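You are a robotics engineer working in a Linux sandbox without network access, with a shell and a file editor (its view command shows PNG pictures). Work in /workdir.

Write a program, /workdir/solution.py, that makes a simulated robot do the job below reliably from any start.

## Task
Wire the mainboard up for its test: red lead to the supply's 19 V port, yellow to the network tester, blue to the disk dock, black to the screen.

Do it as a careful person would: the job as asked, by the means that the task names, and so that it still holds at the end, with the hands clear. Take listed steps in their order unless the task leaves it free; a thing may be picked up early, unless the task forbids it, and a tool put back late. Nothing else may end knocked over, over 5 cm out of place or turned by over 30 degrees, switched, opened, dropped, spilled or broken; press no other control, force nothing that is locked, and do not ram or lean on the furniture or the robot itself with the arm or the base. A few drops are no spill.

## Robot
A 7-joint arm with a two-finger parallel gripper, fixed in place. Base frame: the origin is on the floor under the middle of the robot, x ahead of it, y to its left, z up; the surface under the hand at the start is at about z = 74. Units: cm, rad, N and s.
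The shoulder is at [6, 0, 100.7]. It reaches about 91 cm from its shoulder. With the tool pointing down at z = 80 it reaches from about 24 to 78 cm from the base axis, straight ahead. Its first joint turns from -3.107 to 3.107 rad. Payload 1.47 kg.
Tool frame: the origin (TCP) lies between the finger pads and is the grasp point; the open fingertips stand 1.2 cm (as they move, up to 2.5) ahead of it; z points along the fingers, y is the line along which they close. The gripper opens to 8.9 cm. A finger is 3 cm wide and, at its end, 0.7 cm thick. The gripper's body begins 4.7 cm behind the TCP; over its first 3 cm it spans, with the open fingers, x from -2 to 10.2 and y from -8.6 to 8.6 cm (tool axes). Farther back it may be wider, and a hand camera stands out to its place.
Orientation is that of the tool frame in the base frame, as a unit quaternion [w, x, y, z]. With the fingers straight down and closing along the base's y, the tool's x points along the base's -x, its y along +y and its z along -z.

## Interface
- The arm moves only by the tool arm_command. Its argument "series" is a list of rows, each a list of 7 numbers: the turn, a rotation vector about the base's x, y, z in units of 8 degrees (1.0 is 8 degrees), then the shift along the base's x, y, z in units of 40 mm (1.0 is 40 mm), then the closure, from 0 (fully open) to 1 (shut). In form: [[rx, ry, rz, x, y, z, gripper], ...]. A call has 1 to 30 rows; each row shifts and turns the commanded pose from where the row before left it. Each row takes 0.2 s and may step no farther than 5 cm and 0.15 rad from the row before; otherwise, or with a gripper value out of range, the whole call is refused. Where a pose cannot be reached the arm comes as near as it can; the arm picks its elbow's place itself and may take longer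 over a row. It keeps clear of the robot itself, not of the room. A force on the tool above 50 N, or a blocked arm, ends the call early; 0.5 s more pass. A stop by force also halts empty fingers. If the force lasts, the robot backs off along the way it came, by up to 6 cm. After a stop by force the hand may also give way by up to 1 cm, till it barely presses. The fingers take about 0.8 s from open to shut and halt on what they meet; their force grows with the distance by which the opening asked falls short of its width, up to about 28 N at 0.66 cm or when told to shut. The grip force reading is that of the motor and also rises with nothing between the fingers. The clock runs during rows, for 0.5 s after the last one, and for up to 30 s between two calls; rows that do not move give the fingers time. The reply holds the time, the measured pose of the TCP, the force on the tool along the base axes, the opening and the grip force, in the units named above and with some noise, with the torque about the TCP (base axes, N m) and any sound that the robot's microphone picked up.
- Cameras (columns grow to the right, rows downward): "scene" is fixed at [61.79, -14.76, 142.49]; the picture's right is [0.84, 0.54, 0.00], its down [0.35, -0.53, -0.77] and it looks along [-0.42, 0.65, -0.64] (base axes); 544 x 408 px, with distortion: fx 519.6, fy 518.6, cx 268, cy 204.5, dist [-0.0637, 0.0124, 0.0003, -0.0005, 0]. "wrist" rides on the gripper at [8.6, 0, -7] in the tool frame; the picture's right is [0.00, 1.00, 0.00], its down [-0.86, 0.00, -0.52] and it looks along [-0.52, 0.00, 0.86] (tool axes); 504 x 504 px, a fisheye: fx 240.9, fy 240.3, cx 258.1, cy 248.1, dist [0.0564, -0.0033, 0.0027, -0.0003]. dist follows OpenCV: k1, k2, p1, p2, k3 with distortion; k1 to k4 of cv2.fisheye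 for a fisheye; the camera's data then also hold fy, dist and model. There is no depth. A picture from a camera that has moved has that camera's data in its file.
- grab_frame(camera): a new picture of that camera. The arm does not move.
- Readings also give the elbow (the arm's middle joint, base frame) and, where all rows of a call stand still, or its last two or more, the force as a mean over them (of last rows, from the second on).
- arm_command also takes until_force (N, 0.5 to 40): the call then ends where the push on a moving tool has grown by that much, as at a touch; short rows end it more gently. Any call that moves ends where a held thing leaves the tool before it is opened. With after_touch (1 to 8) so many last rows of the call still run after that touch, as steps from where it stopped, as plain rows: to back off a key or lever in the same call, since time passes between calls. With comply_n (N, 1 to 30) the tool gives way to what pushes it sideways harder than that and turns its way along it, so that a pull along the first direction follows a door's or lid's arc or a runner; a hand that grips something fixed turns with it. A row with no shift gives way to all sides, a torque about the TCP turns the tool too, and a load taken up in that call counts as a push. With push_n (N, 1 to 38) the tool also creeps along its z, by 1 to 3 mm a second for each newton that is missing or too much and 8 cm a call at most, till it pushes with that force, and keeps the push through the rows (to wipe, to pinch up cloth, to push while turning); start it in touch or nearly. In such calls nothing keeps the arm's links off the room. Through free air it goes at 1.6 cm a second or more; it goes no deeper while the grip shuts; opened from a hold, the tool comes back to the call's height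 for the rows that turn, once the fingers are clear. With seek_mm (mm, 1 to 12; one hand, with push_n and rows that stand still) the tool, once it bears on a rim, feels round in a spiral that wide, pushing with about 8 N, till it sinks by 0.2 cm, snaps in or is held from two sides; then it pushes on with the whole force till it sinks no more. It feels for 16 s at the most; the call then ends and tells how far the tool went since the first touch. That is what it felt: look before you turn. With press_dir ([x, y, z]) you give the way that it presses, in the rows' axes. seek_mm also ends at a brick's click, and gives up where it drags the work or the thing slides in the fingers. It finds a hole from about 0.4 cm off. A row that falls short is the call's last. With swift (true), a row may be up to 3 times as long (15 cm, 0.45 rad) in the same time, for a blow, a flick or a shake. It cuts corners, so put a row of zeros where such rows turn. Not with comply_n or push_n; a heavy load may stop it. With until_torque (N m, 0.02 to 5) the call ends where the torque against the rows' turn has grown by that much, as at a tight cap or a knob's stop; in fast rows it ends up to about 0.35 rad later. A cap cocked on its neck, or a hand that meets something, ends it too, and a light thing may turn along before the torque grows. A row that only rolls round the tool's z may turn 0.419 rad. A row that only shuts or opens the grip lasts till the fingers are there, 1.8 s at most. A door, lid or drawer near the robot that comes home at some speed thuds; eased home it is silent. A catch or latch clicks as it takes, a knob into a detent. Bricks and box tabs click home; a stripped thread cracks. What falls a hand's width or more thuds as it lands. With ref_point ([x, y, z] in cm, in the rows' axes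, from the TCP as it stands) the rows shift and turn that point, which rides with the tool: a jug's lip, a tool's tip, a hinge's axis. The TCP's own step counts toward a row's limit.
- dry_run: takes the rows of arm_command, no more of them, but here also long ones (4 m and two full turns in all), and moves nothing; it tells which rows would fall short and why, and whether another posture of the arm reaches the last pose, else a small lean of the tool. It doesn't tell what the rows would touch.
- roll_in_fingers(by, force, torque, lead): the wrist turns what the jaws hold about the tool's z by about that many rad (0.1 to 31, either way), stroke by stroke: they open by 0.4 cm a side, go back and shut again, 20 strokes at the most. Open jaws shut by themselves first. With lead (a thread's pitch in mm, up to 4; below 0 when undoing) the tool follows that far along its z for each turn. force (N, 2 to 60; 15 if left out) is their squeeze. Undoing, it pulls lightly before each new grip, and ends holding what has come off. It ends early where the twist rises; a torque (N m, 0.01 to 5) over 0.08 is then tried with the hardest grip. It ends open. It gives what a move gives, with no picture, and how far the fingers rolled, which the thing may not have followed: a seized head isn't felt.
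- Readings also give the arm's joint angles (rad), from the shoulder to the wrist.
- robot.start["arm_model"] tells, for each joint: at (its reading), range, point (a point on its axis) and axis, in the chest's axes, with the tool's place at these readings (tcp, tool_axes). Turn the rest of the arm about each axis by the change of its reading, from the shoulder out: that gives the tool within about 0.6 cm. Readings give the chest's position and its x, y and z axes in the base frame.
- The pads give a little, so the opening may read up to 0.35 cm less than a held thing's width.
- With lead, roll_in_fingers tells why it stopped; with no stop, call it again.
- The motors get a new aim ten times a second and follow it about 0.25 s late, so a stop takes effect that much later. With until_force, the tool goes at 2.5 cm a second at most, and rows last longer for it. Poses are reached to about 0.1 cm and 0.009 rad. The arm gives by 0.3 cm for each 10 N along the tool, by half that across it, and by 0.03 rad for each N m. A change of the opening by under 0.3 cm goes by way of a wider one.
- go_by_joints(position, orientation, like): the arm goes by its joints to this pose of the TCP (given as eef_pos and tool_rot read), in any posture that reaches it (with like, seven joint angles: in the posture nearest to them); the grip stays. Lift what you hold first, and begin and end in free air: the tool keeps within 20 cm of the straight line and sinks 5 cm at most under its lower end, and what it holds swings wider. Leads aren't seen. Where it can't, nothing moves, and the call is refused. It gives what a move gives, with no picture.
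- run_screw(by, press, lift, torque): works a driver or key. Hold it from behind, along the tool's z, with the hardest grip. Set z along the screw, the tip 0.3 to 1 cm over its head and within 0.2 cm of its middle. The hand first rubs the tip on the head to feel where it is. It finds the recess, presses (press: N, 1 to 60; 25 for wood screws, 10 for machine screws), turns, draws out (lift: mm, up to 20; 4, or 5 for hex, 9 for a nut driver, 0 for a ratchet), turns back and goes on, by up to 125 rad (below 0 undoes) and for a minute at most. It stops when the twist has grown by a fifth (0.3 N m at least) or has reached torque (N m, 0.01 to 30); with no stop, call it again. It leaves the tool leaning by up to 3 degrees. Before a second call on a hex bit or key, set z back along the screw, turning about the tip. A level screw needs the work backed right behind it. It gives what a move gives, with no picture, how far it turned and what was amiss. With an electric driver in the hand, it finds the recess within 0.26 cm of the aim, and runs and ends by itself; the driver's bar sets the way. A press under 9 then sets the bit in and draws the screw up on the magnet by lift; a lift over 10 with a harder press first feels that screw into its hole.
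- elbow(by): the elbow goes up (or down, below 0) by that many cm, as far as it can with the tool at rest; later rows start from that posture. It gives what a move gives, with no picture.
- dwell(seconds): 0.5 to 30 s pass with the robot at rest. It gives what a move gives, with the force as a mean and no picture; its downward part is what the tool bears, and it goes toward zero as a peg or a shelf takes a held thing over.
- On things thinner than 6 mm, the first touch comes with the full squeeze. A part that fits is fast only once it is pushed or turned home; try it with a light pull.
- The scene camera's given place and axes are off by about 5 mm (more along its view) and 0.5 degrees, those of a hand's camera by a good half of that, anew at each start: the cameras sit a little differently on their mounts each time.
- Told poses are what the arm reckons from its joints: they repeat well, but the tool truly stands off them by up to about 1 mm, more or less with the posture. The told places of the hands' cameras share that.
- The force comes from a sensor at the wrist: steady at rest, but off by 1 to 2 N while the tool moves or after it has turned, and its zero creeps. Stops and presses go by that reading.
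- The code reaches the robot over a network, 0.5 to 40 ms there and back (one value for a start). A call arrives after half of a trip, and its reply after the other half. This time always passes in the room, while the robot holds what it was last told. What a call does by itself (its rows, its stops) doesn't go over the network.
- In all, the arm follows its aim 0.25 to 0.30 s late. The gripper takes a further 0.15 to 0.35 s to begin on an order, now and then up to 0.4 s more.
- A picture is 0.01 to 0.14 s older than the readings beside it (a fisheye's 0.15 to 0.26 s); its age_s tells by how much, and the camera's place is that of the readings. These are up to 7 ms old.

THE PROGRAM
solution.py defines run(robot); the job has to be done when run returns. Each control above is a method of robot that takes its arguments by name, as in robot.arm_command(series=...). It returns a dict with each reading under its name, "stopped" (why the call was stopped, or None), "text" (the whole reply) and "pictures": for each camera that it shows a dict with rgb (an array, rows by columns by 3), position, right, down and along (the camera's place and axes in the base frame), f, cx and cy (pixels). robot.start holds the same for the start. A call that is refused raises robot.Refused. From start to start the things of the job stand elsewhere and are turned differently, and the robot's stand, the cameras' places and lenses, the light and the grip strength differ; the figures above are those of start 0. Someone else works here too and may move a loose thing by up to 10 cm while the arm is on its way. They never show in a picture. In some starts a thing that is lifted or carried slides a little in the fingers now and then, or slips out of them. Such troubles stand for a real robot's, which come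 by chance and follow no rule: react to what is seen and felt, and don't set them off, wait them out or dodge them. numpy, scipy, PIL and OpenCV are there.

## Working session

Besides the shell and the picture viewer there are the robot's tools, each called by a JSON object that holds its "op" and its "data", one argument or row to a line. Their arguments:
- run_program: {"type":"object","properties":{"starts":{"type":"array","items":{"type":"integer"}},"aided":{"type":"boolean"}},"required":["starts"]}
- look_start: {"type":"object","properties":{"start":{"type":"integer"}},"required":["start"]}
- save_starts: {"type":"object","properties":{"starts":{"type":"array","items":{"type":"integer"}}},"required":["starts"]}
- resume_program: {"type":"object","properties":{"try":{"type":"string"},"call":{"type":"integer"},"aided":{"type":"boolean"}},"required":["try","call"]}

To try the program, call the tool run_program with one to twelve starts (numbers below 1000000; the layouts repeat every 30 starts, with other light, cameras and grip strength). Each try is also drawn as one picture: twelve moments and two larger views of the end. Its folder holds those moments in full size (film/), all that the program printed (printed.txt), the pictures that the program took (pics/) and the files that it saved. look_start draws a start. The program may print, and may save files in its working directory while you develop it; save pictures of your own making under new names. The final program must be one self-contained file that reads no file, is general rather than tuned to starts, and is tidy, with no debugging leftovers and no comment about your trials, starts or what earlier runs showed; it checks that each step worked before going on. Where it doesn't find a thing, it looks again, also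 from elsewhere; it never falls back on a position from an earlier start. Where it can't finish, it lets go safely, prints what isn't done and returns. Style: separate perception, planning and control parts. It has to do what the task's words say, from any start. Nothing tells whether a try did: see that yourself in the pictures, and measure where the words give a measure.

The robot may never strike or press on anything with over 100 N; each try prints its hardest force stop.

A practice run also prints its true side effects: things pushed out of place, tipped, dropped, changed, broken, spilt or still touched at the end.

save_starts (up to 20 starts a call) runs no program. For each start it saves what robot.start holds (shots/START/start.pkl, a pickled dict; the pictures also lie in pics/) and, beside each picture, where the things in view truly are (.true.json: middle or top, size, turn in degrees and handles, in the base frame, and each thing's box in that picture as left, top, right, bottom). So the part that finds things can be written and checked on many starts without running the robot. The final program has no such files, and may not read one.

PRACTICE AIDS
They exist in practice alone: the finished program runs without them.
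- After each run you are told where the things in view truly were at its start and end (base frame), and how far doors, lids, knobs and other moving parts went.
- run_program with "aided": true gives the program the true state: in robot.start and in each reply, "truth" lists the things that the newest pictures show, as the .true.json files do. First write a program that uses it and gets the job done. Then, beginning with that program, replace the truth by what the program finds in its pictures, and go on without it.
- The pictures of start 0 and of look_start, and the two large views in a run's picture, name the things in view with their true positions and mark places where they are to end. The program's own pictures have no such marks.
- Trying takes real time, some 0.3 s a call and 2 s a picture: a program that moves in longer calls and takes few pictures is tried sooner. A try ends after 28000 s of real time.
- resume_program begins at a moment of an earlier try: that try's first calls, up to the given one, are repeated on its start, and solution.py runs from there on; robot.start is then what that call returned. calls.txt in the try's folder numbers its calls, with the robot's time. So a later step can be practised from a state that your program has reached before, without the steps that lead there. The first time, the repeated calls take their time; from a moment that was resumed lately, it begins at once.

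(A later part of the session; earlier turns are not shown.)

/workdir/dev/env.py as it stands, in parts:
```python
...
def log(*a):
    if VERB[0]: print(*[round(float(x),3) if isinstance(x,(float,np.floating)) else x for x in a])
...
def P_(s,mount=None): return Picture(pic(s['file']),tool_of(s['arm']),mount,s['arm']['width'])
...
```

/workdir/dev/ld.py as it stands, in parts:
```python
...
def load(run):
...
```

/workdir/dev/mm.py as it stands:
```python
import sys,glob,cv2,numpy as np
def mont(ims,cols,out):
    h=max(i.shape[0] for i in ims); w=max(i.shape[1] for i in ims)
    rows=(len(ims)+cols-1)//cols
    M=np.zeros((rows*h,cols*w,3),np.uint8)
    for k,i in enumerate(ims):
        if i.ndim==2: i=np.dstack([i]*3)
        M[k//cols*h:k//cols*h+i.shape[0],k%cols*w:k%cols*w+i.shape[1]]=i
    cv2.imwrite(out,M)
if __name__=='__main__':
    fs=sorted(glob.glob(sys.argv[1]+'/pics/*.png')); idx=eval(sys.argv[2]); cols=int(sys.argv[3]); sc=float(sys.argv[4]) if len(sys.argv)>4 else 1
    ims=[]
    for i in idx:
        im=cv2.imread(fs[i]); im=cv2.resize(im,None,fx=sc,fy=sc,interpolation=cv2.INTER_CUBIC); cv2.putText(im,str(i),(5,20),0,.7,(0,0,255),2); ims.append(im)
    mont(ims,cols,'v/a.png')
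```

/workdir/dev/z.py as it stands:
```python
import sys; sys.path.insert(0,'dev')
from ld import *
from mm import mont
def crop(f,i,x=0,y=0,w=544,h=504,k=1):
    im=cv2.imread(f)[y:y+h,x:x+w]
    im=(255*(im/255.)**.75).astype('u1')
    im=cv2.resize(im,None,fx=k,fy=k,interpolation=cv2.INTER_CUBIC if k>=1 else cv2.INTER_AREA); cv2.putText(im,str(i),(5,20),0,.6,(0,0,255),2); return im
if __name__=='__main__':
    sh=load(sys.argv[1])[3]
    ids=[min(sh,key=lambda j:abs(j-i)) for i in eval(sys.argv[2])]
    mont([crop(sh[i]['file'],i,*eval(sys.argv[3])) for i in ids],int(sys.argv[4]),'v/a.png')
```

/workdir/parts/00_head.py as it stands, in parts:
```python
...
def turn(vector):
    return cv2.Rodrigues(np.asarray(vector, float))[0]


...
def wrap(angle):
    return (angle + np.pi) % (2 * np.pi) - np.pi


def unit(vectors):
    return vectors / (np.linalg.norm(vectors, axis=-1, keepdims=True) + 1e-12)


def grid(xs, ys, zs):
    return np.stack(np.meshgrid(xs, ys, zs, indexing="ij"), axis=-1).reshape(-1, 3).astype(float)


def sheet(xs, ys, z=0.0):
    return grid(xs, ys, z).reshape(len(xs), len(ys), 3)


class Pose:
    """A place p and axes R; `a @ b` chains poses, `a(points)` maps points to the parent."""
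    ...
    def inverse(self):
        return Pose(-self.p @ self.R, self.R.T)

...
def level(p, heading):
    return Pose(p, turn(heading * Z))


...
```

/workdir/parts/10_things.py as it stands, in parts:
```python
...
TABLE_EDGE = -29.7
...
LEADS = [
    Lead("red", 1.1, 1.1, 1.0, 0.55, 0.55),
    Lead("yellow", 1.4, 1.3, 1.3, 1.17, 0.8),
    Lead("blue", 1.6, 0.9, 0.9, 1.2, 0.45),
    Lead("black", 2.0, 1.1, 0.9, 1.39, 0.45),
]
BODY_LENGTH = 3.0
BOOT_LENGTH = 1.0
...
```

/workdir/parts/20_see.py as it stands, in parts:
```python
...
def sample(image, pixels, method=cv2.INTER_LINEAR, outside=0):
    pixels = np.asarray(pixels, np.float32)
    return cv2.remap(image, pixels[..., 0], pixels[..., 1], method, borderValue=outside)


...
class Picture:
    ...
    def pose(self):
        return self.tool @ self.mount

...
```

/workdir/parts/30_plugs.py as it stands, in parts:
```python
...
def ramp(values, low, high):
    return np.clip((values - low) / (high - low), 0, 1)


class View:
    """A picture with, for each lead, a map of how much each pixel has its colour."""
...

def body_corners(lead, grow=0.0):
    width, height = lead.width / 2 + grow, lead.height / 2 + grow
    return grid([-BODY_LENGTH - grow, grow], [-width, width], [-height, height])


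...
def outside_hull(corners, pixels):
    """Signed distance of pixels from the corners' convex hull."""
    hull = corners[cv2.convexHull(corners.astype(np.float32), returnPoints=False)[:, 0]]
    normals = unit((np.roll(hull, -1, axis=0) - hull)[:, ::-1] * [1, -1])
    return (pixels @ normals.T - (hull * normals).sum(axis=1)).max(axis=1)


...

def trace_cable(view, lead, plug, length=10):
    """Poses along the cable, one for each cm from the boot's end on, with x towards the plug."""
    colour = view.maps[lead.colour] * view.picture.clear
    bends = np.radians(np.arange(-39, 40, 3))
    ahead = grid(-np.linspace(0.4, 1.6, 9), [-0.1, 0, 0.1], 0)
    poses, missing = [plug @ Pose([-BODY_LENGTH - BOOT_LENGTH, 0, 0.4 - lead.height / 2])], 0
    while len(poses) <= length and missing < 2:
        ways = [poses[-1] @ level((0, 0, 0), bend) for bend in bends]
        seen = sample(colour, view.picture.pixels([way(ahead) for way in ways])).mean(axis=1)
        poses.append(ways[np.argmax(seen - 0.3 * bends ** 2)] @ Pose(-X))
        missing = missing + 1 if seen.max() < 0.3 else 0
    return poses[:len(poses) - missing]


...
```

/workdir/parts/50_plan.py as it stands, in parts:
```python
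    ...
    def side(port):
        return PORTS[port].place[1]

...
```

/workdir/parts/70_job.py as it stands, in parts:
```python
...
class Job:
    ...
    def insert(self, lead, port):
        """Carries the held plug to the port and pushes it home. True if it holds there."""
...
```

```bash
cd /workdir && cat parts/70_job.py; cat dev/build.sh dev/rec.py dev/env.py
```

```text
class Setback(Exception):
    """A step didn't work."""


TRAVEL_HEIGHT = 15.5
HOVER = 8.0
LOOKOUTS = [(-9, 0, 20), (-8, 13, 17), (-8, -13, 17), (-15, 6, 16), (-15, -6, 16), (-6, 20, 16), (-6, -20, 16)]
SURVEY = [((-9, 0, 20), -0.2, 0.05), ((-9, 16, 14), 0, 0.3), ((-9, 12, 12), -0.5, 0.3), ((-9, 0, 11), 0, 0.5), ((-9, -12, 14), -0.45, 0.3)]


class Job:
    def __init__(self, robot):
        self.robot = robot
        self.arm = Arm(robot)
        self.bench = self.mount = self.held = None
        self.ports = {}
        self.seated = set()
        self.views = []

    # ---- Moving about and looking -----------------------------------------------------

    def overhead(self, pose):
        """The pose raised to where the hand can turn freely."""
        x, y, z = self.bench.inverse()(pose.p)
        return Pose(self.bench([min(x, -6), y, max(z, TRAVEL_HEIGHT)]), pose.R)

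    def rise(self):
        goal = self.overhead(self.arm.aim)
        self.arm.shift(min(goal.p[2] - self.arm.aim.p[2], 6) * Z, speed=10)
        self.arm.move(goal, speed=20)

    def travel(self, route):
        """Goes to the route's beginning in a posture that suits all of it."""
        self.rise()
        self.arm.take_posture(route[0], self.arm.kinematics.posture(route, self.arm.joints)[0])

    def approach(self, route, opening):
        """Goes to the route's beginning, by way of another posture if this one doesn't suit it."""
        arm, kinematics = self.arm, self.arm.kinematics
        strain = kinematics.strain(kinematics.track(arm.joints, [arm.aim] + route))
        if strain > 1 and strain > kinematics.posture(route, arm.joints)[1] + 0.4:
            self.travel([self.overhead(route[0])] + route)
        arm.move(route[0], rest=2, opening=opening)
        if not arm.is_at(route[0]):
            raise Setback("the hand can't get over the plug")

    def picture(self):
        data = self.robot.grab_frame(camera="wrist")["pictures"]["wrist"]
        return Picture(data, self.arm.pose, self.mount, self.arm.width)

    def look_from(self, place):
        poses = [self.bench @ hand_pose(place, heading, 0.05) for heading in (-0.4, 0, 0.4)]
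        self.travel([min(poses, key=lambda pose: self.arm.kinematics.posture([pose], self.arm.joints)[1])])
        self.arm.grip(2.5, rest=1)
        self.views = [View(self.picture(), self.bench)]
        return self.views[0]

    def find_bench(self):
        pictures = [Picture(self.robot.start["pictures"]["scene"])]
        for bearing in (0.8, 0.0, 1.6, -0.8, None):
            bench = find_mat(pictures[-1:]) or find_mat(pictures)
            if bench:
                yield bench
            if bearing is not None:
                pose = hand_pose(turn(bearing * Z) @ (48, 0, TABLE_HEIGHT + 34), bearing - 0.3)
                self.arm.shift((pose.p[2] - self.arm.aim.p[2]) * Z)
                self.arm.take_posture(pose, self.arm.kinematics.posture([pose], self.arm.joints)[0])
                pictures.append(self.picture())

    def survey(self):
        """Finds the bench, measures it and the camera's mount, and reads which port is which."""
        for self.bench in self.find_bench():
            route = [self.bench @ hand_pose(*view) for view in SURVEY]
            self.arm.take_posture(route[0], self.arm.kinematics.posture(route, self.arm.joints)[0])
            pictures = []
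            for pose in route:
                self.arm.move(pose, rest=2, opening=FULL_OPENING)
                pictures.append(self.picture())
            fitted = calibrate(pictures, self.bench)
            if fitted:
                self.bench, self.mount = fitted
                keep("cal", B=self.bench, m=self.mount)  #D
                self.ports = {"red": ["board DC IN", find_19_volt_port(pictures, self.bench)], "yellow": ["board LAN", "tester LAN"],
                              "blue": ["board USB", "dock USB"], "black": ["board VIDEO", "screen VIDEO"]}
                return
        raise Setback("the mainboard and its devices were not found")

    def search(self, lead, count):
        """Looks from one place after another till `count` loose plugs of the lead are seen."""
        side = 0.8 * np.mean([PORTS[port].place[1] for port in self.ports[lead.colour]])
        for looks, place in enumerate([(-9, side, 18)] + LOOKOUTS):
            plugs = find_plugs(self.look_from(place), self.bench, lead, 0.55 if looks < 3 else 0.4)
            if len(plugs) >= (count if looks < 2 else 1):
                return plugs[:count]
        return []

    # ---- Taking and putting down ------------------------------------------------------

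    def best_grasp(self, lead, plug, failed):
        return plan_grasp(self.views, self.bench, lead, plug, self.seated, failed)

    def plan_move(self, lead, plug, port, failed):
        """The grasp, and the free place for the plug if it can't go straight to the port."""
        grasp = self.best_grasp(lead, plug, failed)
        hand = plug.inverse() @ grasp.hand
        route = [grasp.hand.shifted(HOVER * Z), grasp.hand]
        if port and grasp.for_plugging:
            direct = route + [self.bench @ Pose(PORTS[port].place) @ hand]
            if self.arm.kinematics.posture(direct, self.arm.joints)[1] < 3.2:
                return grasp, None, direct
        earlier = [port for other in LEADS[:LEADS.index(lead)] for port in self.ports[other.colour]]
        spot = plan_parking(self.views, self.bench, lead, plug, grasp, self.seated.union(earlier))
        return grasp, spot, route + [spot @ hand]

    def look_closely(self, lead, plug, grasp, route):
        """Makes sure of the plug's pose from close above it."""
        reverse = grasp.hand.R[:, 0] @ plug.R[:, 0] > 0
        self.approach([hand_pose(plug([-1.9, 0, 2.2 + HOVER]), plug.heading + np.pi * reverse)] + route, grasp.opening)
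        self.views.append(View(self.picture(), self.bench))
        seen, fit = fit_plug(self.views[-1:], lead, plug)
        log("close", fit, (plug.inverse() @ seen).p, truly(lead, seen))  #D
        if fit < 0.45 or np.linalg.norm(seen.p - plug.p) > 1.2:
            raise Setback("the plug isn't where it was seen")
        return seen

    def lower(self, hand):
        """Lowers the hand gently; gives how far above the goal something stopped it."""
        arm = self.arm
        if arm.aim.p[2] < hand.p[2] + 2 or arm.move(hand.shifted(1.6 * Z), speed=2.5, until_force=4):
            arm.move(hand, speed=0.8, until_force=3)
        return arm.pose.p[2] - hand.p[2] if arm.stopped else 0.0

    def take_cable(self, plug, grasp):
        if self.lower(grasp.hand) > 0.3:
            raise Setback("something is under the fingers")
        self.arm.grip(0)
        log("cable", self.arm.width, self.picture() and "")  #D
        if self.arm.width < 0.1:
            raise Setback("the fingers missed the cable")
        self.held = self.arm.pose.inverse() @ plug

    def take_plug(self, lead, plug, grasp):
        """Grips the plug, but only once it is sure that nothing else is between the fingers."""
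        arm = self.arm
        room = lead.height - FINGERTIP_HEIGHT - self.lower(grasp.hand)
        for lift in (0.13 * bool(arm.stopped), 0.28):
            room -= lift
            if room < 0.28:
                raise Setback("something is in the fingers' way")
            if lift:
                arm.shift(lift * Z)
            arm.grip(lead.width + 0.05, rest=2)
            if arm.width < lead.width + 0.2 and not arm.stopped:
                break
            arm.grip(grasp.opening, rest=2)
        else:
            raise Setback("something else is between the fingers")
        arm.grip(lead.width - 0.8)
        if abs(arm.width - lead.width) > 0.2:
            raise Setback("the fingers missed the plug")
        x, _, z = arm.pose.inverse()(plug.p)
        forward = np.sign(arm.pose.R[:, 0] @ plug.R[:, 0])
        self.held = Pose([x, 0, z], np.diag([forward, -forward, -1]))

    def carry(self, plug, **options):
        """Brings the held plug to this pose and makes sure that it is still held."""
        width = self.arm.width
        arrived = self.arm.move(plug @ self.held.inverse(), **options)
        if self.arm.width < width - 0.45:
            raise Setback("the plug slipped out of the fingers")
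        return arrived

    def park(self, spot, lift=1.6):
        """Lays the held plug down on a free place, without tugging at the other leads."""
        plug = self.arm.aim @ self.held
        log("park", "", self.bench.inverse()(plug.p), self.bench.inverse()(spot.p))  #D
        height = max(plug.p[2], spot.p[2] + lift)
        for pose in (plug, spot):
            self.carry(Pose([*pose.p[:2], height], pose.R), speed=2.5, until_force=5)
        self.lower(self.arm.aim.shifted((spot.p - (self.arm.aim @ self.held).p) * Z))

    def let_go(self):
        if self.arm.opening < self.arm.width - 0.1 or self.arm.width < 1.3:
            self.arm.grip(max(self.arm.width + 0.8, 1.4))
        self.held = None

    # ---- Plugging in ------------------------------------------------------------------

    def insert(self, lead, port):
        """Carries the held plug to the port and pushes it home. True if it holds there."""
        arm, inward = self.arm, self.bench.R[:, 0]
        home = self.bench @ Pose(PORTS[port].place)

        def before(gap):
            return home @ Pose(-(gap + lead.tip_length) * X)

        def short():
            return -(home.inverse() @ arm.pose @ self.held).p[0]

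        log("held", self.held.p, arm.width, held_edges(self.picture(), lead, self.held), truly(lead, arm.pose @ self.held))  #D
        keep("held", held=self.held, lead=lead.colour)  #D
        plug = arm.aim @ self.held
        height = max(home.p[2] + 0.5, self.bench.p[2] + 5.5)
        stage = before(3.5 + PORTS[port].place[0])
        for pose in (plug, stage):
            if not self.carry(Pose([*pose.p[:2], height], pose.R), speed=8):
                return False
        self.carry(stage, speed=6, rest=2)
        log("stage", port, held_edges(self.picture(), lead, self.held), truly(lead, arm.pose @ self.held))  #D
        keep("stage", held=self.held, lead=lead.colour)  #D
        self.carry(before(0.8), speed=4)
        self.carry(home.shifted(0.3 * inward), speed=0.8, until_force=5)
        log("touch", short() - lead.tip_length)  #D
        arm.sounds = ""
        arm.press(inward, 15, seek_mm=6)
        log("seek", short(), arm.sounds)  #D
        if "snap" not in arm.sounds and short() < lead.tip_length - 0.25:
            arm.press(inward, 22)
        arm.grip(0)
        if short() < (0.5 if "snap" in arm.sounds else 0.2) and self.resists_pull(inward):
            log("SEATED", port, (home.inverse() @ arm.pose @ self.held).p)  #D
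            return True
        arm.shift(-3 * inward, speed=2)
        return False

    def resists_pull(self, inward):
        arm = self.arm
        force, place = arm.force, arm.pose.p
        arm.shift(-0.14 * inward, rest=3)
        log("pull", (arm.force - force) @ inward, (place - arm.pose.p) @ inward)  #D
        holds = (arm.force - force) @ inward > 1 and "pop" not in arm.sounds
        arm.shift(0.14 * inward)
        return holds

    def handle(self, lead, plug, port, failed):
        """Puts the plug into the port, or else (and with no port) lays it on a better place."""
        try:
            grasp, _, route = self.plan_move(lead, plug, port, failed)
            log("hover", lead.colour, port, grasp.cost, grasp.hold)  #D
            plug = self.look_closely(lead, plug, grasp, route)
            grasp, spot, route = self.plan_move(lead, plug, port, failed)
            log("take", grasp.cost, grasp.hold, grasp.opening, spot is None)  #D
            failed[grasp.hold] += 1
            self.approach(route, grasp.opening)
            if grasp.by_cable:
                self.take_cable(plug, grasp)
                self.park(spot, lift=0.7)
                return
            self.take_plug(lead, plug, grasp)
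            failed.clear()
            if spot:
                self.park(spot)
            elif self.insert(lead, port):
                self.seated.add(port)
            else:
                self.park(plan_parking(self.views, self.bench, lead, self.arm.aim @ self.held, grasp, self.seated))
        except Setback as setback:
            log("SETBACK", setback)  #D
        finally:
            self.let_go()

    def make_room(self, lead):
        """Moves the later leads' plugs from under this lead's ports."""
        failed = Counter()
        for _ in range(4):
            plugs = self.search(lead, len(self.open_ports(lead)))
            under = [(other, plug) for other in LEADS[LEADS.index(lead) + 1:] if self.open_ports(other)
                     for plug in find_plugs(self.views[0], self.bench, other)
                     if overhung(self.bench.inverse()(plug(-2 * X)), self.open_ports(lead)) > 0.5]
            if not under:
                return plugs
            self.handle(*under[0], None, failed)
        return []

    def open_ports(self, lead):
        return [port for port in self.ports[lead.colour] if port not in self.seated]

    def connect(self, lead):
        failed = Counter()
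        plugs = self.make_room(lead)
        for _ in range(10):
            ports = self.open_ports(lead)
            plugs = ports and (plugs or self.search(lead, len(ports)))
            if not plugs:
                return
            plug, port, _ = min(pair_up(self.bench, plugs, ports), key=lambda pair: pair[2] + self.best_grasp(lead, pair[0], failed).cost)
            self.handle(lead, plug, port, failed)
            plugs = []

    def inspect(self):
        """Looks at every port and forgets the plugs that are no longer there."""
        views = [self.look_from((-7, side, 19)) for side in (-9, 9)]
        for lead in LEADS:
            for port in self.ports[lead.colour]:
                shares = [share for share in (seated_share(view, self.bench, lead, port) for view in views) if share is not None]
                log("inspect", port, np.array(shares))  #D
                if shares and np.mean(shares) < 0.5:
                    self.seated.discard(port)

    def wire_up(self):
        self.survey()
        for _ in range(3):
            for lead in LEADS:
                if self.open_ports(lead):
                    self.connect(lead)
            self.inspect()
            if not any(map(self.open_ports, LEADS)):
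                return


def run(robot):
    job = Job(robot)
    try:
        job.wire_up()
    except (Setback, robot.Refused) as reason:
        print("Stopped:", reason)
    for lead in LEADS:
        ports = job.open_ports(lead) if job.ports else ["either end"]
        if ports:
            print(f"Not done: the {lead.colour} lead isn't plugged in at {' or '.join(ports)}.")
#!/bin/bash
# build.sh [final|expfile]
cd /workdir
if [ "$1" = final ]; then cat parts/*.py | grep -v '#D$' > solution.py; else cat parts/*.py $1 dev/rec.py > solution.py; fi
python3 -m py_compile solution.py && wc -l solution.py

# ---- development recorder
import pickle as _pk, time as _tm, traceback as _tb
_LOG=open('log.txt','w')
np.set_printoptions(suppress=True,precision=3,linewidth=200)
_REC=[]
def log(*a):
    print(f'[{len(_REC)}]',*[round(float(x),3) if isinstance(x,(float,np.floating)) else x for x in a],file=_LOG,flush=True)
_NOTES=[]
def keep(tag,**k):
    _NOTES.append((len(_REC),tag,{a:((b.p,b.R) if isinstance(b,Pose) else b) for a,b in k.items()}))
_TRUTH=[[]]
def truly(lead,plug):
    ts=[t for t in _TRUTH[0] if t['name']==lead.colour+' plug']
    if not ts: return ''
    c=plug((ts[0]['size'][2]/2-4)*X); t=min(ts,key=lambda t:np.linalg.norm(c-t['centre']))
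    return f"true: d{(plug.R.T@(t['centre']-c)).round(2)} yaw {np.degrees(wrap(np.radians(t['yaw']+90)-plug.heading)):.0f} tilt {t.get('tilt')} h {np.diff(t['foot_top_z'])[0]:.1f}"
class _Rob:
    def __init__(s,r): s._r=r; s.start=r.start; s.Refused=r.Refused
    def __getattr__(s,n):
        def f(**k):
            try: o=getattr(s._r,n)(**k)
            except s._r.Refused as e:
                log('REFUSED',n,str(e)); raise
            _REC.append((n,k,{a:b for a,b in o.items() if a!='pictures'}))
            if o.get('truth') and n=='grab_frame': _TRUTH[0]=o['truth']
            if 'eef_pos' in o:
                known=('clock','eef_pos','tool_rot','ft_force','mean force','moment','width','grasp_force','joint angles','elbow','chest','joints allow')
                ex=[l for l in o['text'].split('\n') if not l.startswith(known)]
                d=np.array(k['series'])[:,3:6].sum(0)*4 if 'series' in k else np.zeros(3)
                Q=turn(-np.pi/4*Z)
                log('   .',n[:3],'t',o['clock'],'d',(Q@d).round(2),'p',(Q@o['eef_pos']).round(2),'F',(Q@o.get('mean force',o['ft_force'])).round(1),'M',(Q@o['moment']).round(2),'w',o['width'],'q3,7',o['joint angles'][2],o['joint angles'][6],{a:b for a,b in k.items() if a in('until_force','push_n','seek_mm','comply_n')} or '',' | '.join(x.split(';')[0] for x in ex).replace('the force on the tool changed by as much as was asked','force'))
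            return o
        return f
_run=run
def run(robot):
    try: _run(_Rob(robot))
    except Exception:
        log(_tb.format_exc()); raise
    finally:
        log('cpu',_tm.process_time())
        _pk.dump(({a:b for a,b in robot.start.items() if a!='pictures'},_REC,_NOTES),open('rec.pkl','wb'))
import sys,glob; sys.path.insert(0,'dev')
from ld import *
from mm import mont
for _f in sorted(glob.glob('parts/*.py')): exec(compile(open(_f).read(),_f,'exec'))
np.set_printoptions(suppress=True,precision=3,linewidth=200)
VERB=[True]
def log(*a):
    if VERB[0]: print(*[round(float(x),3) if isinstance(x,(float,np.floating)) else x for x in a])
def keep(*a,**k): pass
def tool_of(a):
    w,x,y,z=a['tool_rot']; return Pose(a['eef_pos'],Rotation.from_quat([x,y,z,w]).as_matrix())
def P_(s,mount=None): return Picture(pic(s['file']),tool_of(s['arm']),mount,s['arm']['width'])
def truly(*a): return ''
```

```bash
cd /workdir && ls; ls runs | tail -30; ls dev; cat dev/ld.py dev/t6.py dev/zz.py dev/sum.py dev/seat.py; nproc; free -g; df -h . | tail -1
```

```text
__pycache__
bak
dev
parts
pics
runs
shots
solution.py
start0
v
004_start1
004_start11
004_start16
004_start18
004_start2
004_start4
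004_start8
005_start0
005_start14
005_start7
006_start7
007_start7
008_start0
008_start1
008_start2
008_start3
008_start4
008_start5
009_start10
009_start11
009_start12
009_start13
009_start14
009_start15
009_start16
009_start30
009_start31
009_start6
009_start8
009_start9
ba.pkl
ba.py
ba2.pkl
ba2.py
build.sh
cal.pkl
cam.py
env.py
exp1.py
exp2.py
exp3.py
ld.py
mat.py
mm.py
mont.py
mot.py
o.py
r1.py
r2.py
r3.py
rec.py
seat.py
sum.py
t.py
t2.py
t3.py
t4.py
t5.py
t6.py
t7.py
tr.py
z.py
zz.py
import pickle,glob,json,cv2,numpy as np,os
def load(run):
    st,rec,notes=pickle.load(open(run+'/rec.pkl','rb'))
    fs=sorted((f for f in glob.glob(run+'/pics/*.png') if '/000_' not in f),key=lambda f:int(os.path.basename(f).split('_')[0]))
    shots={};last=st;k=0
    for i,(n,kw,o) in enumerate(rec):
        if 'eef_pos' in o: last=o
        if n=='grab_frame':
            shots[i+1]=dict(file=fs[k],arm=last,truth=o.get('truth'),camera=kw['camera']); k+=1
    return st,rec,notes,shots
def pic(f):
    d=json.load(open(f[:-3]+'json')); d['rgb']=cv2.imread(f)[:,:,::-1].copy(); return d
exec(open('dev/env.py').read())
VERB[0]=False
CH=[]
def keep(tag,**k):
    if tag=='chart': CH.append(k['chart'])
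def show(run,i,j,lead,seated):
    st,rec,notes,sh=load('runs/'+run); B,m=[Pose(*notes[0][2][k]) for k in 'Bm']
    vs=[View(P_(sh[k],m),B) for k in (i,j)]
    ps=find_plugs(vs[0],B,lead); p=min(ps,key=lambda p:np.linalg.norm(p.p-vs[1].picture.tool.p)); p,f=fit_plug(vs[1:],lead,p)
    g=plan_grasp(vs,B,lead,p,seated,Counter()); s=plan_parking(vs,B,lead,p,g,seated); print(j,f,round(g.cost,2),g[2:])
    P=vs[1].picture; im=cv2.resize(P.rgb[:,:,::-1].astype('u1'),None,fx=2,fy=2,interpolation=cv2.INTER_CUBIC)
    def poly(pts,c,closed=True): cv2.polylines(im,[(2*P.pixels(pts)+.5).astype(np.int32)],closed,c,1)
    for sd in (1,-1): poly(g.hand([(x,sd*(g.opening/2+y),2.49) for x,y in ((-1.4,0),(1.4,0),(1.4,.85),(-1.4,.85))]),(0,255,0))
    poly([c.p for c in trace_cable(vs[1],lead,p)],(255,255,255),False)
    poly(s([(0,-.7,0),(1,0,0),(0,.7,0),(-3,.7,0),(-3,-.7,0)]),(255,0,255))
    im=im[180:640,290:750].copy(); c=CH[-1][90:,70:170]; im[:c.shape[0],:c.shape[1]]=c[...,None]; return im
if __name__=='__main__':
    S=set(PORTS)-{'board VIDEO','supply right'}
    mont([show('008_start0',i,i+3,LEADS[3],S) for i in (205,218,232,246)]+[show('008_start1',i,i+3,LEADS[3],S) for i in (201,214)],3,'v/a.png')
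import sys; sys.path.insert(0,'dev')
from z import *
ims=[]
for a in sys.argv[2:]:
    run,ids,box=a.split(':'); sh=load('runs/'+run.replace('_','_start'))[3]
    for i in eval(ids+','):
        i=min(sh,key=lambda j:abs(j-i)); x,y,w=eval(box); ims.append(crop(sh[i]['file'],f'{run} {i}',x,y,w,w,380/w))
mont(ims,int(sys.argv[1]),'v/a.png')
import sys,re,glob,numpy as np
for d in sorted(glob.glob(f'runs/{sys.argv[1]}*'),key=lambda d:int(d.split('start')[1])):
    L=open(d+'/log.txt').read().split('\n'); print('==',d[5:],'seated',sum('SEATED' in l for l in L),open(d+'/printed.txt').read()[:300])
    last=None
    for l in L:
        l=re.sub(r'\s+',' ',l); w=l.split(' ')
        if len(w)<2: continue
        if w[1]=='hover': who=' '.join(w[2:5])
        if w[1]=='take': tk=w[2:4]
        if w[1] in('SETBACK','REFUSED','Traceback','NOTE'): print(' ',l[:150],'|',who,*tk)
        if w[1]=='park' and 'None' not in who: print(' ',l[:90],'|',who,*tk)
        elif w[1]=='park': print(' ',w[0],'prepark',who.split()[0],*tk)
        if w[1]=='.' and re.search('limit|short|block|left|slid|thud|pop|gave|drag',l): print(' ',w[0],l[l.index(' w '):][:220])
        if w[1] in('held','stage'):
            e=np.array(re.findall(r'\[ ?([-\d.]+) ([-\d.]+) ?\]',l)[0],float)
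            if abs(e[1])>.25 or (w[1]=='stage' and abs(e-last)[1]>.13): print(' ',l[:150])
            last=e
        if w[1]=='seek' and 'snap' not in l: print(' ',l)
        if w[1]=='inspect' and (min(map(float,re.findall(r'[\d.]+',l[l.rindex('['):])),default=0)<.7): print(' ',l)
exec(open('dev/env.py').read())
for d in sorted(glob.glob(f'runs/{sys.argv[1]}*')):
    st,rec,notes,sh=load(d); B=Pose(*notes[0][2]['B'])
    seat=[(int(l[1:l.index(']')]),l.split('SEATED ')[1].split(' [')[0]) for l in open(d+'/log.txt') if 'SEATED' in l]
    for n,port in seat:
        last=None
        for i in sh:
            if i<n or not sh[i]['truth']: continue
            for t in sh[i]['truth']:
                if 'plug' not in t['name']: continue
                e=B.inverse()(t['centre'])-PORTS[port].place+(4-t['size'][2]/2)*X
                if np.linalg.norm(e)<1.6:
                    v=np.r_[e,(t['yaw']+45)/20,(t.get('tilt',90)-90)/20]
                    if (last is None and abs(v).max()>.17) or (last is not None and abs(v-last).max()>.14): print(d[5:],port,n,i,e.round(2),t['yaw'],t.get('tilt'))
                    last=v
2
               total        used        free      shared  buff/cache   available
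Mem:               3           0           3           0           0           3
Swap:              0           0           0
/dev/vda        252G  2.1G   80G   3% /
```

View /workdir/start0/pics/000_scene.png

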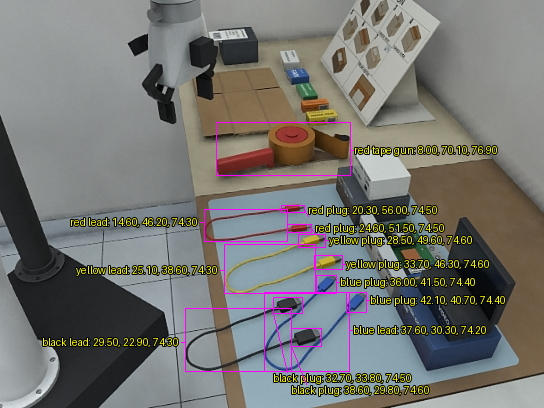

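```bash
cd /workdir && grep -v '   \. ' runs/009_start12/log.txt | sed -n '/\[19[0-9]\]/,$p' | head -50 | cut -c1-200; python3 dev/zz.py 3 009_12:198,201,207:100,80,300
```

```text
[191] pull 3.323 0.0
[192] SEATED dock USB [ 0.046 -0.058  0.033]
[198] cand black [-13.881 -13.63 ] 34 0.973 0.637 true: d[-0.07 -0.32  0.05] yaw -8 tilt 90 h 1.1
[198] cand black [-17.006 -12.425] 143 0.909 0.473 true: d[ 0.38 -0.55  0.05] yaw -128 tilt 90 h 1.1
[198] cand black [-15.405 -15.715] -96 0.566 0.522 true: d[0.61 0.27 0.05] yaw 122 tilt 90 h 1.1
[201] cand black [-13.836 -13.892] 30 1.019 0.721 true: d[ 0.05 -0.19  0.05] yaw -4 tilt 90 h 1.1
[201] cand black [-17.069 -12.608] 141 0.868 0.357 true: d[ 0.47 -0.77  0.05] yaw -126 tilt 90 h 1.1
[201] cand black [-14.65  -12.613] 72 0.634 0.383 true: d[-0.66 -0.31  0.05] yaw -46 tilt 90 h 1.1
[204] cand black [-14.37 -15.66] -44 1.144 0.55 true: d[0.48 0.16 0.05] yaw 70 tilt 90 h 1.1
[204] cand black [-17.124 -14.438] 170 0.757 0.693 true: d[-0.57  0.02  0.05] yaw -144 tilt 90 h 1.1
[204] cand black [-14.682 -11.765] 85 0.66 0.514 true: d[0.54 0.99 0.05] yaw -70 tilt 90 h 1.1
[204] cand black [-16.875 -12.693] 128 0.597 0.44 true: d[ 0.85 -0.89  0.05] yaw -113 tilt 90 h 1.1
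[204] hover black screen VIDEO 5.982 3.6
[207] close 0.57 [-0.276 -1.169  0.   ] true: d[-0.58  0.51  0.05] yaw -125 tilt 90 h 1.1
[207] SETBACK the plug isn't where it was seen
[211] cand black [-13.818 -13.65 ] 33 1.005 0.677 true: d[-0.1  -0.32  0.05] yaw -7 tilt 90 h 1.1
[211] cand black [-16.963 -12.401] 141 0.903 0.455 true: d[ 0.42 -0.53  0.05] yaw -126 tilt 90 h 1.1
[214] cand black [-14.476 -15.303] -51 1.122 0.647 true: d[ 0.82 -0.13  0.05] yaw 77 tilt 90 h 1.1
[214] cand black [-12.997 -26.927] 96 0.783 0.377 true: d[13.81  0.79  0.05] yaw -70 tilt 90 h 1.1
[214] cand black [-18.887 -27.084] 88 0.727 0.335 true: d[13.97 -3.36  0.05] yaw -62 tilt 90 h 1.1
[214] cand black [-16.109 -15.791] -116 0.687 0.525 true: d[0.2  0.54 0.05] yaw 142 tilt 90 h 1.1
[217] cand black [-14.382 -15.611] -41 1.148 0.578 true: d[0.53 0.18 0.05] yaw 67 tilt 90 h 1.1
[217] cand black [-17.154 -14.362] 171 0.755 0.692 true: d[-0.61  0.1   0.05] yaw -145 tilt 90 h 1.1
[217] cand black [-14.661 -11.677] 84 0.676 0.526 true: d[0.43 0.97 0.05] yaw -69 tilt 90 h 1.1
[217] cand black [-16.907 -12.629] 129 0.581 0.405 true: d[ 0.77 -0.86  0.05] yaw -114 tilt 90 h 1.1
[217] hover black screen VIDEO 3.142 -0.4
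[220] close 0.574 [-0.322  0.252  0.   ] true: d[ 0.89 -0.22  0.05] yaw 79 tilt 90 h 1.1
[220] take 3.388 3.6 3.1 False
[223] SETBACK something is in the fingers' way
[228] cand black [-13.844 -13.62 ] 33 0.986 0.678 true: d[-0.1  -0.34  0.05] yaw -7 tilt 90 h 1.1
[228] cand black [-16.948 -12.384] 141 0.898 0.46 true: d[ 0.42 -0.52  0.05] yaw -126 tilt 90 h 1.1
[228] cand black [-15.64  -15.665] -103 0.554 0.56 true: d[0.58 0.4  0.05] yaw 129 tilt 90 h 1.1
[231] cand black [-14.556 -15.271] -52 1.119 0.657 true: d[ 0.89 -0.1   0.05] yaw 78 tilt 90 h 1.1
[231] cand black [-13.011 -26.804] 96 0.78 0.382 true: d[13.69  0.8   0.05] yaw -70 tilt 90 h 1.1
[231] cand black [-18.887 -27.001] 88 0.727 0.33 true: d[13.89 -3.34  0.05] yaw -62 tilt 90 h 1.1
[231] cand black [-16.146 -15.73 ] -114 0.675 0.541 true: d[0.26 0.63 0.05] yaw 140 tilt 90 h 1.1
[234] cand black [-14.375 -15.539] -41 1.148 0.545 true: d[0.57 0.11 0.05] yaw 67 tilt 90 h 1.1
[234] cand black [-17.199 -14.37 ] 171 0.768 0.692 true: d[-0.66  0.08  0.05] yaw -145 tilt 90 h 1.1
[234] cand black [-14.758 -11.68 ] 86 0.67 0.529 true: d[0.48 0.92 0.05] yaw -71 tilt 90 h 1.1
[234] cand black [-16.989 -12.608] 130 0.592 0.371 true: d[ 0.69 -0.9   0.05] yaw -115 tilt 90 h 1.1
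[234] hover black screen VIDEO 7.416 3.6
[237] close 0.582 [-0.385 -1.373  0.   ] true: d[-0.72  0.54  0.05] yaw -119 tilt 90 h 1.1
[237] SETBACK the plug isn't where it was seen
[241] cand black [-13.841 -13.707] 32 0.996 0.678 true: d[-0.05 -0.29  0.05] yaw -6 tilt 90 h 1.1
[241] cand black [-16.975 -12.423] 141 0.908 0.451 true: d[ 0.42 -0.56  0.05] yaw -126 tilt 90 h 1.1
[244] cand black [-14.518 -15.33 ] -51 1.123 0.647 true: d[ 0.82 -0.08  0.05] yaw 77 tilt 90 h 1.1
[244] cand black [-12.998 -26.977] 96 0.793 0.386 true: d[13.86  0.82  0.05] yaw -70 tilt 90 h 1.1
[244] cand black [-18.878 -27.16 ] 88 0.735 0.333 true: d[14.04 -3.35  0.05] yaw -62 tilt 90 h 1.1
[244] cand black [-16.46  -15.687] -133 0.674 0.601 true: d[-0.06  0.45  0.05] yaw 159 tilt 90 h 1.1
[247] cand black [-14.404 -15.611] -42 1.142 0.562 true: d[0.55 0.18 0.05] yaw 68 tilt 90 h 1.1
```

View /workdir/v/a.png

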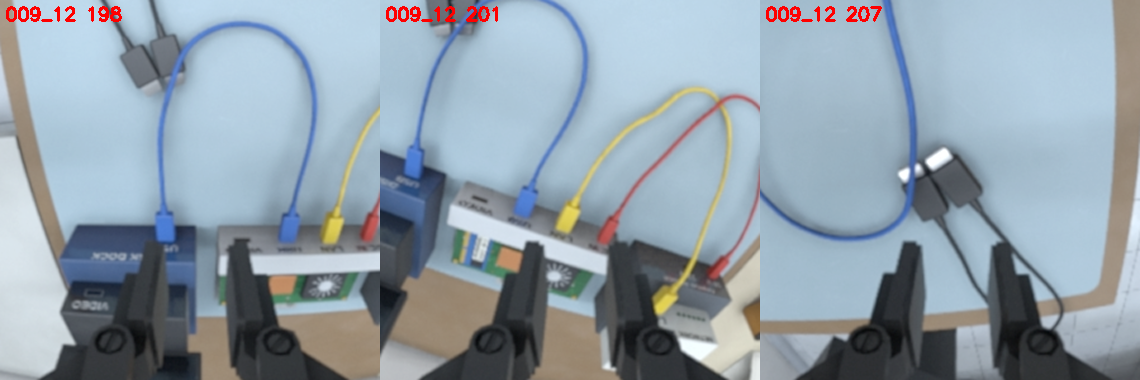

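```bash
cd /workdir && python3 dev/seat.py 009_start16; grep -v '   \. ' runs/009_start16/log.txt | grep -v cand | sed -n '/board USB/,$p' | head -30 | cut -c1-160; python3 - <<'E'
import sys; sys.path.insert(0,'dev')
from ld import *
print(list(load('runs/009_start16')[3]))
E
```

```text
009_start16 board DC IN 59 65 [0.1  0.02 0.2 ] -45.0 88
009_start16 board USB 150 245 [-0.4   0.07 -0.4 ] -47.0 101
009_start16 board USB 150 257 [-0.55  0.07 -0.3 ] -46.0 100
009_start16 board VIDEO 251 257 [ 0.09 -0.04  0.2 ] -45.0 86
[131] hover blue board USB 0.0 1.9
[134] close 0.928 [0.027 0.031 0.   ] true: d[ 0.09 -0.02  0.05] yaw -1 tilt 90 h 0.9
[134] take 0.0 1.9 2.7 True
[140] held [-1.935  0.     2.286] 1.59 [0.12 0.14] true: d[0.09 0.02 0.15] yaw 0 tilt 90 h 0.9
[144] stage board USB [0.15 0.11] true: d[0.11 0.05 0.15] yaw 0 tilt 90 h 0.9
[146] touch -0.299
[147] seek -0.014 snap
[149] pull 3.076 0.007
[150] SEATED board USB [ 0.007  0.002 -0.001]
[156] hover blue dock USB 0.132 1.9
[158] close 0.941 [0.04  0.034 0.   ] true: d[ 0.11 -0.07  0.05] yaw 0 tilt 90 h 0.9
[158] take 0.382 1.9 2.2 True
[164] held [-1.887  0.     2.298] 1.59 [0.12 0.14] true: d[ 0.11 -0.07  0.15] yaw 0 tilt 90 h 0.9
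[168] stage dock USB [0.12 0.11] true: d[ 0.1  -0.06  0.1 ] yaw 0 tilt 90 h 0.9
[170] touch -0.36
[171] seek -0.021 snap
[173] pull 3.126 0.007
[174] SEATED dock USB [ 0.021 -0.005  0.005]
[180] hover black screen VIDEO 0.0 1.9
[182] close 0.964 [0.018 0.049 0.   ] true: d[-0.02 -0.04  0.05] yaw -1 tilt 90 h 1.1
[182] take 0.0 1.9 3.1 True
[191] held [-1.919  0.     2.142] 2.01 [-0.03 -0.01] true: d[0.02 0.04 0.14] yaw -0 tilt 90 h 1.1
[195] stage screen VIDEO [0.   0.02] true: d[ 0.01 -0.01  0.05] yaw 0 tilt 90 h 1.1
[197] touch -0.168
[198] seek -0.134 snap
[200] pull 3.388 0.0
[201] SEATED screen VIDEO [0.134 0.001 0.013]
[207] hover black board VIDEO 1.65 4.5
[209] close 0.963 [-0.028 -0.01   0.   ] true: d[ 0.06 -0.07  0.15] yaw -0 tilt 90 h 1.1
[209] take 1.65 4.5 1.4 False
[3, 5, 7, 9, 11, 15, 17, 23, 27, 39, 41, 49, 53, 65, 68, 74, 78, 90, 92, 98, 102, 114, 117, 131, 134, 140, 144, 156, 158, 164, 168, 180, 182, 191, 195, 207, 209, 217, 219, 224, 233, 235, 241, 245, 257, 260]
```

```bash
cd /workdir && grep -v '   \. ' runs/009_start16/log.txt | grep -v cand | sed -n '/\[209/,$p' | head -20 | cut -c1-160;  python3 dev/zz.py 3 009_16:180,207,233,235,241,257:70,60,360
```

```text
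[209] close 0.963 [-0.028 -0.01   0.   ] true: d[ 0.06 -0.07  0.15] yaw -0 tilt 90 h 1.1
[209] take 1.65 4.5 1.4 False
[212] SETBACK something is under the fingers
[217] hover black board VIDEO 1.75 5.5
[219] close 0.96 [0.002 0.03  0.   ] true: d[-0.01  0.05  0.15] yaw -0 tilt 88 h 1.2
[219] take 1.75 5.5 1.4 False
[224] cable 0.27 
[224] park  [-1.756 -9.611  0.508] [-5.251 -9.426  0.55 ]
[233] hover black board VIDEO 0.302 2.5
[235] close 0.952 [-0.033 -0.113  0.   ] true: d[-0.05  0.01  0.15] yaw 0 tilt 88 h 1.3
[235] take 0.3 2.5 3.1 True
[241] held [-2.511  0.     2.146] 2.01 [0.09 0.02] true: d[-0.05 -0.01  0.15] yaw 0 tilt 88 h 1.2
[245] stage board VIDEO [0.09 0.02] true: d[-0.05  0.    0.2 ] yaw 1 tilt 88 h 1.3
[247] touch -0.14
[248] seek -0.109 snap
[250] pull 3.112 0.0
[251] SEATED board VIDEO [ 0.109 -0.009  0.001]
[260] inspect board DC IN [1. 1.]
[260] inspect supply left [0.92 1.  ]
[260] inspect board LAN [1. 1.]
```

View /workdir/v/a.png

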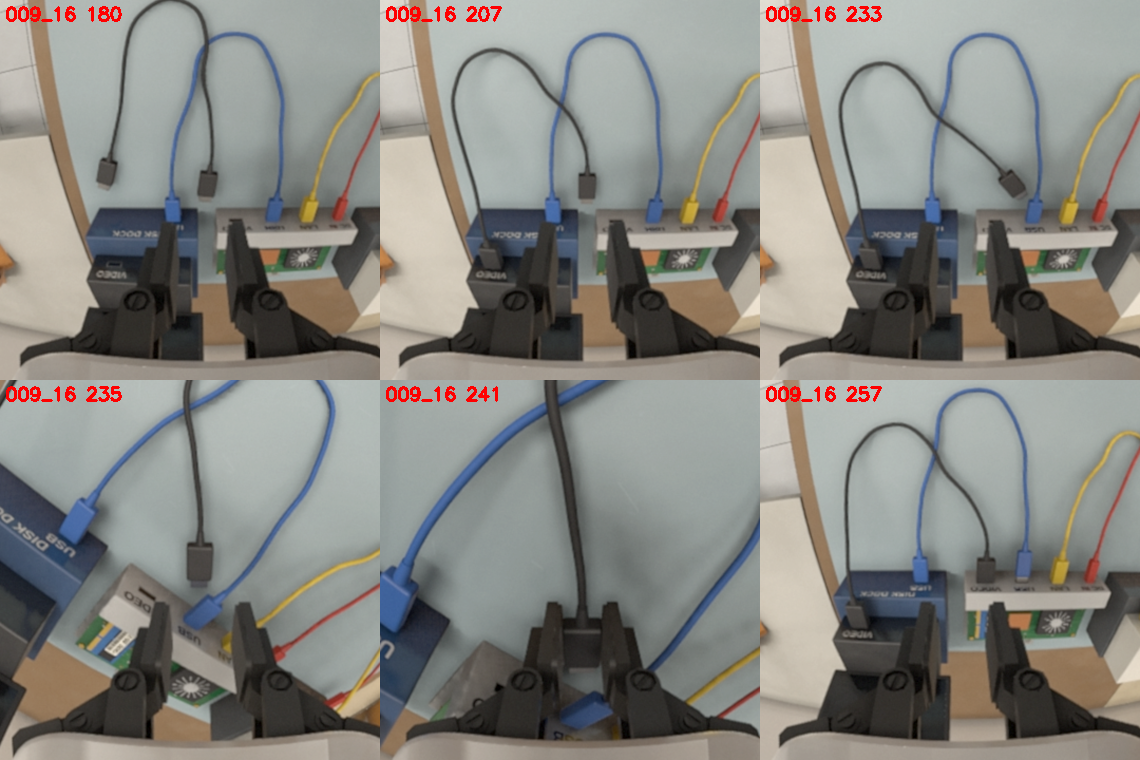

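```bash
cd /workdir && python3 - <<'E'
s=open('parts/30_plugs.py').read()
a=s.index('def body_corners'); b=s.index('def trace_cable')
new='''def outside_hull(corners, points):
    """Signed distance of points from the corners' convex hull, in a plane."""
    hull = corners[cv2.convexHull(corners.astype(np.float32), returnPoints=False)[:, 0]]
    normals = unit((np.roll(hull, -1, axis=0) - hull)[:, ::-1] * [1, -1])
    return (points @ normals.T - (hull * normals).sum(axis=1)).max(axis=-1)


BOOT = np.array([(-BODY_LENGTH - back, radius * np.cos(angle), radius * np.sin(angle))
                 for back, radius in ((0, 0.36), (BOOT_LENGTH + 0.4, 0.18)) for angle in np.arange(12) * np.pi / 6])
PLUG_MIDDLE = Pose(-BODY_LENGTH / 2 * X)


def outlines(lead, points, eye):
    """How far level points lie outside the body and the boot as seen from `eye` (plug frame)."""
    body = grid([-BODY_LENGTH + 0.03, -0.03], [-1, 1], [-1, 1]) * [1, lead.width / 2 - 0.03, lead.height / 2 - 0.03]
    return [outside_hull((eye + (part - eye) * eye[2] / (eye[2] - part[:, 2:]))[:, :2], points[..., :2]) for part in (body, BOOT)]


def plug_zones(lead, points, eye):
    """Masks of the body, the boot, and the ground behind, before, left and right of the body."""
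    body, boot = outlines(lead, points, eye)
    along, across = points[..., 0], points[..., 1]
    around = (body > 0.25) & (body < 0.8) & (boot > 0.25)
    rear, front = along < -BODY_LENGTH, along > 0
    beside = around & ~rear & ~front
    return np.array([body < -0.08, (boot < 0) & (body > 0.2), around & rear, around & front, beside & (across > 0), beside & (across < 0)])


def plug_likeness(body, boot, rear, front, left, right):
    """Up to 1, from the colour's share in each zone; the lead's other plug may lie along one side."""
    return body - 0.35 * (1 - boot) - 0.45 * rear - 0.3 * front - 0.6 * np.minimum(left, right) - 0.1 * np.maximum(left, right)


def fit_plug(view, lead, plug):
    """Shifts and turns a plug till its outline fits its colour: (pose, likeness)."""
    picture, own = view.picture, view.maps[lead.colour]
    shown = (picture.clear * (view.any_lead - own < 0.5)).astype(np.float32)
    evidence = shown * (own - 0.5)
    for cell, steps, twist in ((0.1, 7, 0.06), (0.04, 4, 0.02)):
        points = sheet(np.arange(-4.4 - steps * cell, 1.3 + steps * cell, cell), np.arange(-2.2 - steps * cell, 2.2 + steps * cell, cell))
        core = points[steps:-steps, steps:-steps]
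        away = np.minimum(*outlines(lead, core, plug.inverse()(picture.pose.p)))
        pattern = (-np.tanh(away / 0.1) * ramp(abs(away), 0.7, 0.3)).astype(np.float32)
        turned = [plug @ level(PLUG_MIDDLE.p, step * twist) @ PLUG_MIDDLE.inverse() for step in range(-4, 5)]
        scores = np.array([cv2.matchTemplate(sample(evidence, picture.pixels(pose(points))), pattern, cv2.TM_CCORR) for pose in turned])
        best, x, y = np.unravel_index(scores.argmax(), scores.shape)
        plug = turned[best] @ Pose([(x - steps) * cell, (y - steps) * cell, 0])
    pixels = picture.pixels(plug(core))
    zones = plug_zones(lead, core, plug.inverse()(picture.pose.p)) * np.maximum(sample(shown, pixels), 0.15)
    return plug, plug_likeness(*(zones * (sample(evidence, pixels) + 0.5)).sum(axis=(1, 2)) / (zones.sum(axis=(1, 2)) + 1))


def find_plugs(view, bench, lead, least=0.6):
    """The lead's plugs that lie on the table, two at most: (pose, likeness), the surest first."""
    cell = 0.15
    ground = sheet(np.arange(-31, 1.5, cell), np.arange(-30, 30, cell), 0.6 * lead.height)
    colour = (view.maps[lead.colour] + 0.3 * (view.any_lead - view.maps[lead.colour])) * view.picture.clear
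    top = sample(colour, view.picture.pixels(bench(ground))) * (ground[..., 0] < -0.4) * (ground[..., 0] > TABLE_EDGE)
    span, headings = np.arange(-21, 22) * cell, np.arange(24) * np.pi / 12
    scores = np.array([plug_likeness(*(cv2.filter2D(top, -1, zone / zone.sum())
                                       for zone in plug_zones(lead, PLUG_MIDDLE(sheet(span, span) @ turn(heading * Z)), 99 * Z)))
                       for heading in headings])
    candidates = []
    for _ in range(6):
        best, x, y = np.unravel_index(scores.argmax(), scores.shape)
        if scores[best, x, y] < 0.3:
            break
        guess = level([*ground[x, y, :2], lead.height / 2], headings[best]) @ PLUG_MIDDLE.inverse()
        candidates.append(fit_plug(view, lead, bench @ guess))
        log("cand", lead.colour, bench.inverse()(candidates[-1][0].p)[:2], round(np.degrees(wrap(candidates[-1][0].heading - bench.heading))), scores[best, x, y], candidates[-1][1], truly(lead, candidates[-1][0]))  #D
        scores[(np.cos(headings - headings[best]) > 0)[:, None, None] & (np.linalg.norm(ground - ground[x, y], axis=-1) < 1.0)] = 0
        scores[:, (abs((candidates[-1][0].inverse() @ bench)(ground) + 2 * X) < [2.8, lead.width / 2 + 0.2, 9]).all(axis=-1) & (candidates[-1][1] > 0.75)] = 0
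    found = []
    for plug, likeness in sorted(candidates, key=lambda candidate: -candidate[1]):
        rear, tip = (bench.inverse() @ plug)([-2 * X, lead.tip_length * X])[:, 0]
        taken = any((abs((other.inverse() @ plug)(PLUG_MIDDLE.p) + 2 * X) < [2.8, 0.75 * lead.width, 9]).all() for other, _ in found)
        if likeness > least and not taken and rear > TABLE_EDGE and tip < 0.5:
            found.append((plug, likeness))
    return found[:2]


'''
open('parts/30_plugs.py','w').write(s[:a]+new+s[b:])
E
cat > dev/t8.py <<'E'
exec(open('dev/env.py').read())
import time
def load_run(run):
    st,rec,notes,sh=load('runs/'+run); B,m=[Pose(*notes[0][2][k]) for k in 'Bm']; return sh,B,m,notes
TR=[[]]
def truly(lead,plug):
    ts=[t for t in TR[0] or [] if t['name']==lead.colour+' plug']
    if not ts: return ''
    c=plug((ts[0]['size'][2]/2-4)*X); t=min(ts,key=lambda t:np.linalg.norm(c-t['centre']))
    return np.r_[plug.R.T@(t['centre']-c),np.degrees(wrap(np.radians(t['yaw']+90)-plug.heading))].round(2)
if __name__=='__main__':
  for a in sys.argv[1:]:
    run,ids,k=a.split(':'); sh,B,m,_=load_run(run.replace('_','_start'))
    for i in eval(ids+','):
        TR[0]=sh[i]['truth']; t=time.time(); r=find_plugs(View(P_(sh[i],m),B),B,LEADS[int(k)]); print('  ->',i,[round(float(l),2) for p,l in r],round(time.time()-t,2))
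E
python3 dev/t8.py 009_12:198,201,204,207,214:3 009_16:233,235:3
```

```text
cand black [-13.79  -13.961] 29 0.719 0.695 [ 0.05 -0.14  0.05 -2.83]
cand black [-14.309 -12.357] 14 0.499 0.538 [0.08 0.02 0.05 1.27]
cand black [-14.212 -15.368] -57 0.484 0.427 [ 0.63 -0.38  0.05 82.58]
cand black [-17.391 -12.415] 152 0.426 0.279 [  -0.03   -0.53    0.05 -137.17]
cand black [-16.349 -15.704] -137 0.4 0.493 [ -0.02   0.23   0.05 163.42]
cand black [-14.517 -12.773] 67 0.395 0.343 [ -0.53  -0.32   0.05 -40.85]
  -> 198 [0.69] 0.84
cand black [-13.821 -13.995] 29 0.751 0.742 [ 0.09 -0.13  0.05 -2.83]
cand black [-16.382 -15.774] -138 0.509 0.529 [ -0.1    0.17   0.05 164.46]
cand black [-13.611 -14.664] -21 0.379 0.45 [ 0.27 -0.64  0.05 46.75]
cand black [-14.222 -12.38 ] 14 0.348 0.468 [-0.    0.06  0.05  1.17]
cand black [-15.749 -15.996] -108 0.345 0.267 [  0.2    0.3    0.05 134.36]
cand black [-13.663 -13.902] 29 0.334 0.743 [-0.09 -0.13  0.05 -2.83]
  -> 201 [0.74] 0.83
cand black [-13.823 -14.027] 28 0.779 0.584 [ 0.11 -0.13  0.05 -1.58]
cand black [-17.047 -14.783] 177 0.59 0.465 [  -0.46   -0.09    0.05 -150.64]
cand black [-14.059 -16.102] -42 0.481 0.572 [-0.04  0.31  0.05 67.69]
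cand black [-13.97  -16.137] -39 0.381 0.495 [-0.11  0.35  0.05 65.19]
cand black [-17.053 -14.455] 167 0.377 0.479 [  -0.49   -0.09    0.05 -141.37]
cand black [-16.472 -16.072] -138 0.345 0.326 [ -0.36   0.01   0.05 164.36]
  -> 204 [] 0.84
cand black [-13.543 -14.218] 25 0.761 0.715 [-0.05  0.11  0.05  0.61]
cand black [-14.055 -12.381] 14 0.687 0.708 [-0.16  0.11  0.05  1.17]
cand black [-16.552 -15.372] -170 0.604 0.434 [  -0.04   -0.28    0.05 -164.29]
cand black [-17.089 -12.929] 179 0.505 0.494 [   0.21   -0.27    0.05 -163.83]
cand black [-14.198 -15.676] -66 0.496 0.456 [ 0.42 -0.41  0.05 91.75]
cand black [-14.1   -15.602] -61 0.422 0.455 [ 0.4  -0.44  0.05 87.17]
  -> 207 [0.71, 0.71] 0.85
cand black [-13.806 -13.791] 29 0.777 0.74 [-0.02 -0.3   0.05 -2.83]
cand black [-14.147 -15.308] -42 0.643 0.658 [ 0.55 -0.22  0.05 67.69]
cand black [-12.674 -26.689] 95 0.541 0.417 [ 13.58   1.41   0.05 -68.56]
cand black [-13.003 -32.063] -85 0.522 0.405 [-15.81  -0.65   0.05 111.44]
cand black [-12.378 -28.971] 95 0.52 0.423 [ 15.88   1.52   0.05 -68.56]
cand black [-12.646 -26.685] 95 0.508 0.392 [ 13.58   1.43   0.05 -68.56]
  -> 214 [0.74] 0.84
cand black [-2.626 -3.451] 42 0.903 0.891 [-0.07 -0.07  0.15 -0.51]
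  -> 233 [0.89] 0.65
cand black [-2.566 -3.519] 40 0.924 0.939 [-0.07 -0.01  0.15  0.64]
cand black [ -1.477 -23.57 ] 8 0.316 0.131 [ 4.65  3.54  6.75 -7.97]
cand black [ -6.907 -23.14 ] 162 0.305 0.182 [  -4.95   -5.85    6.75 -161.61]
  -> 235 [0.94] 0.72
```

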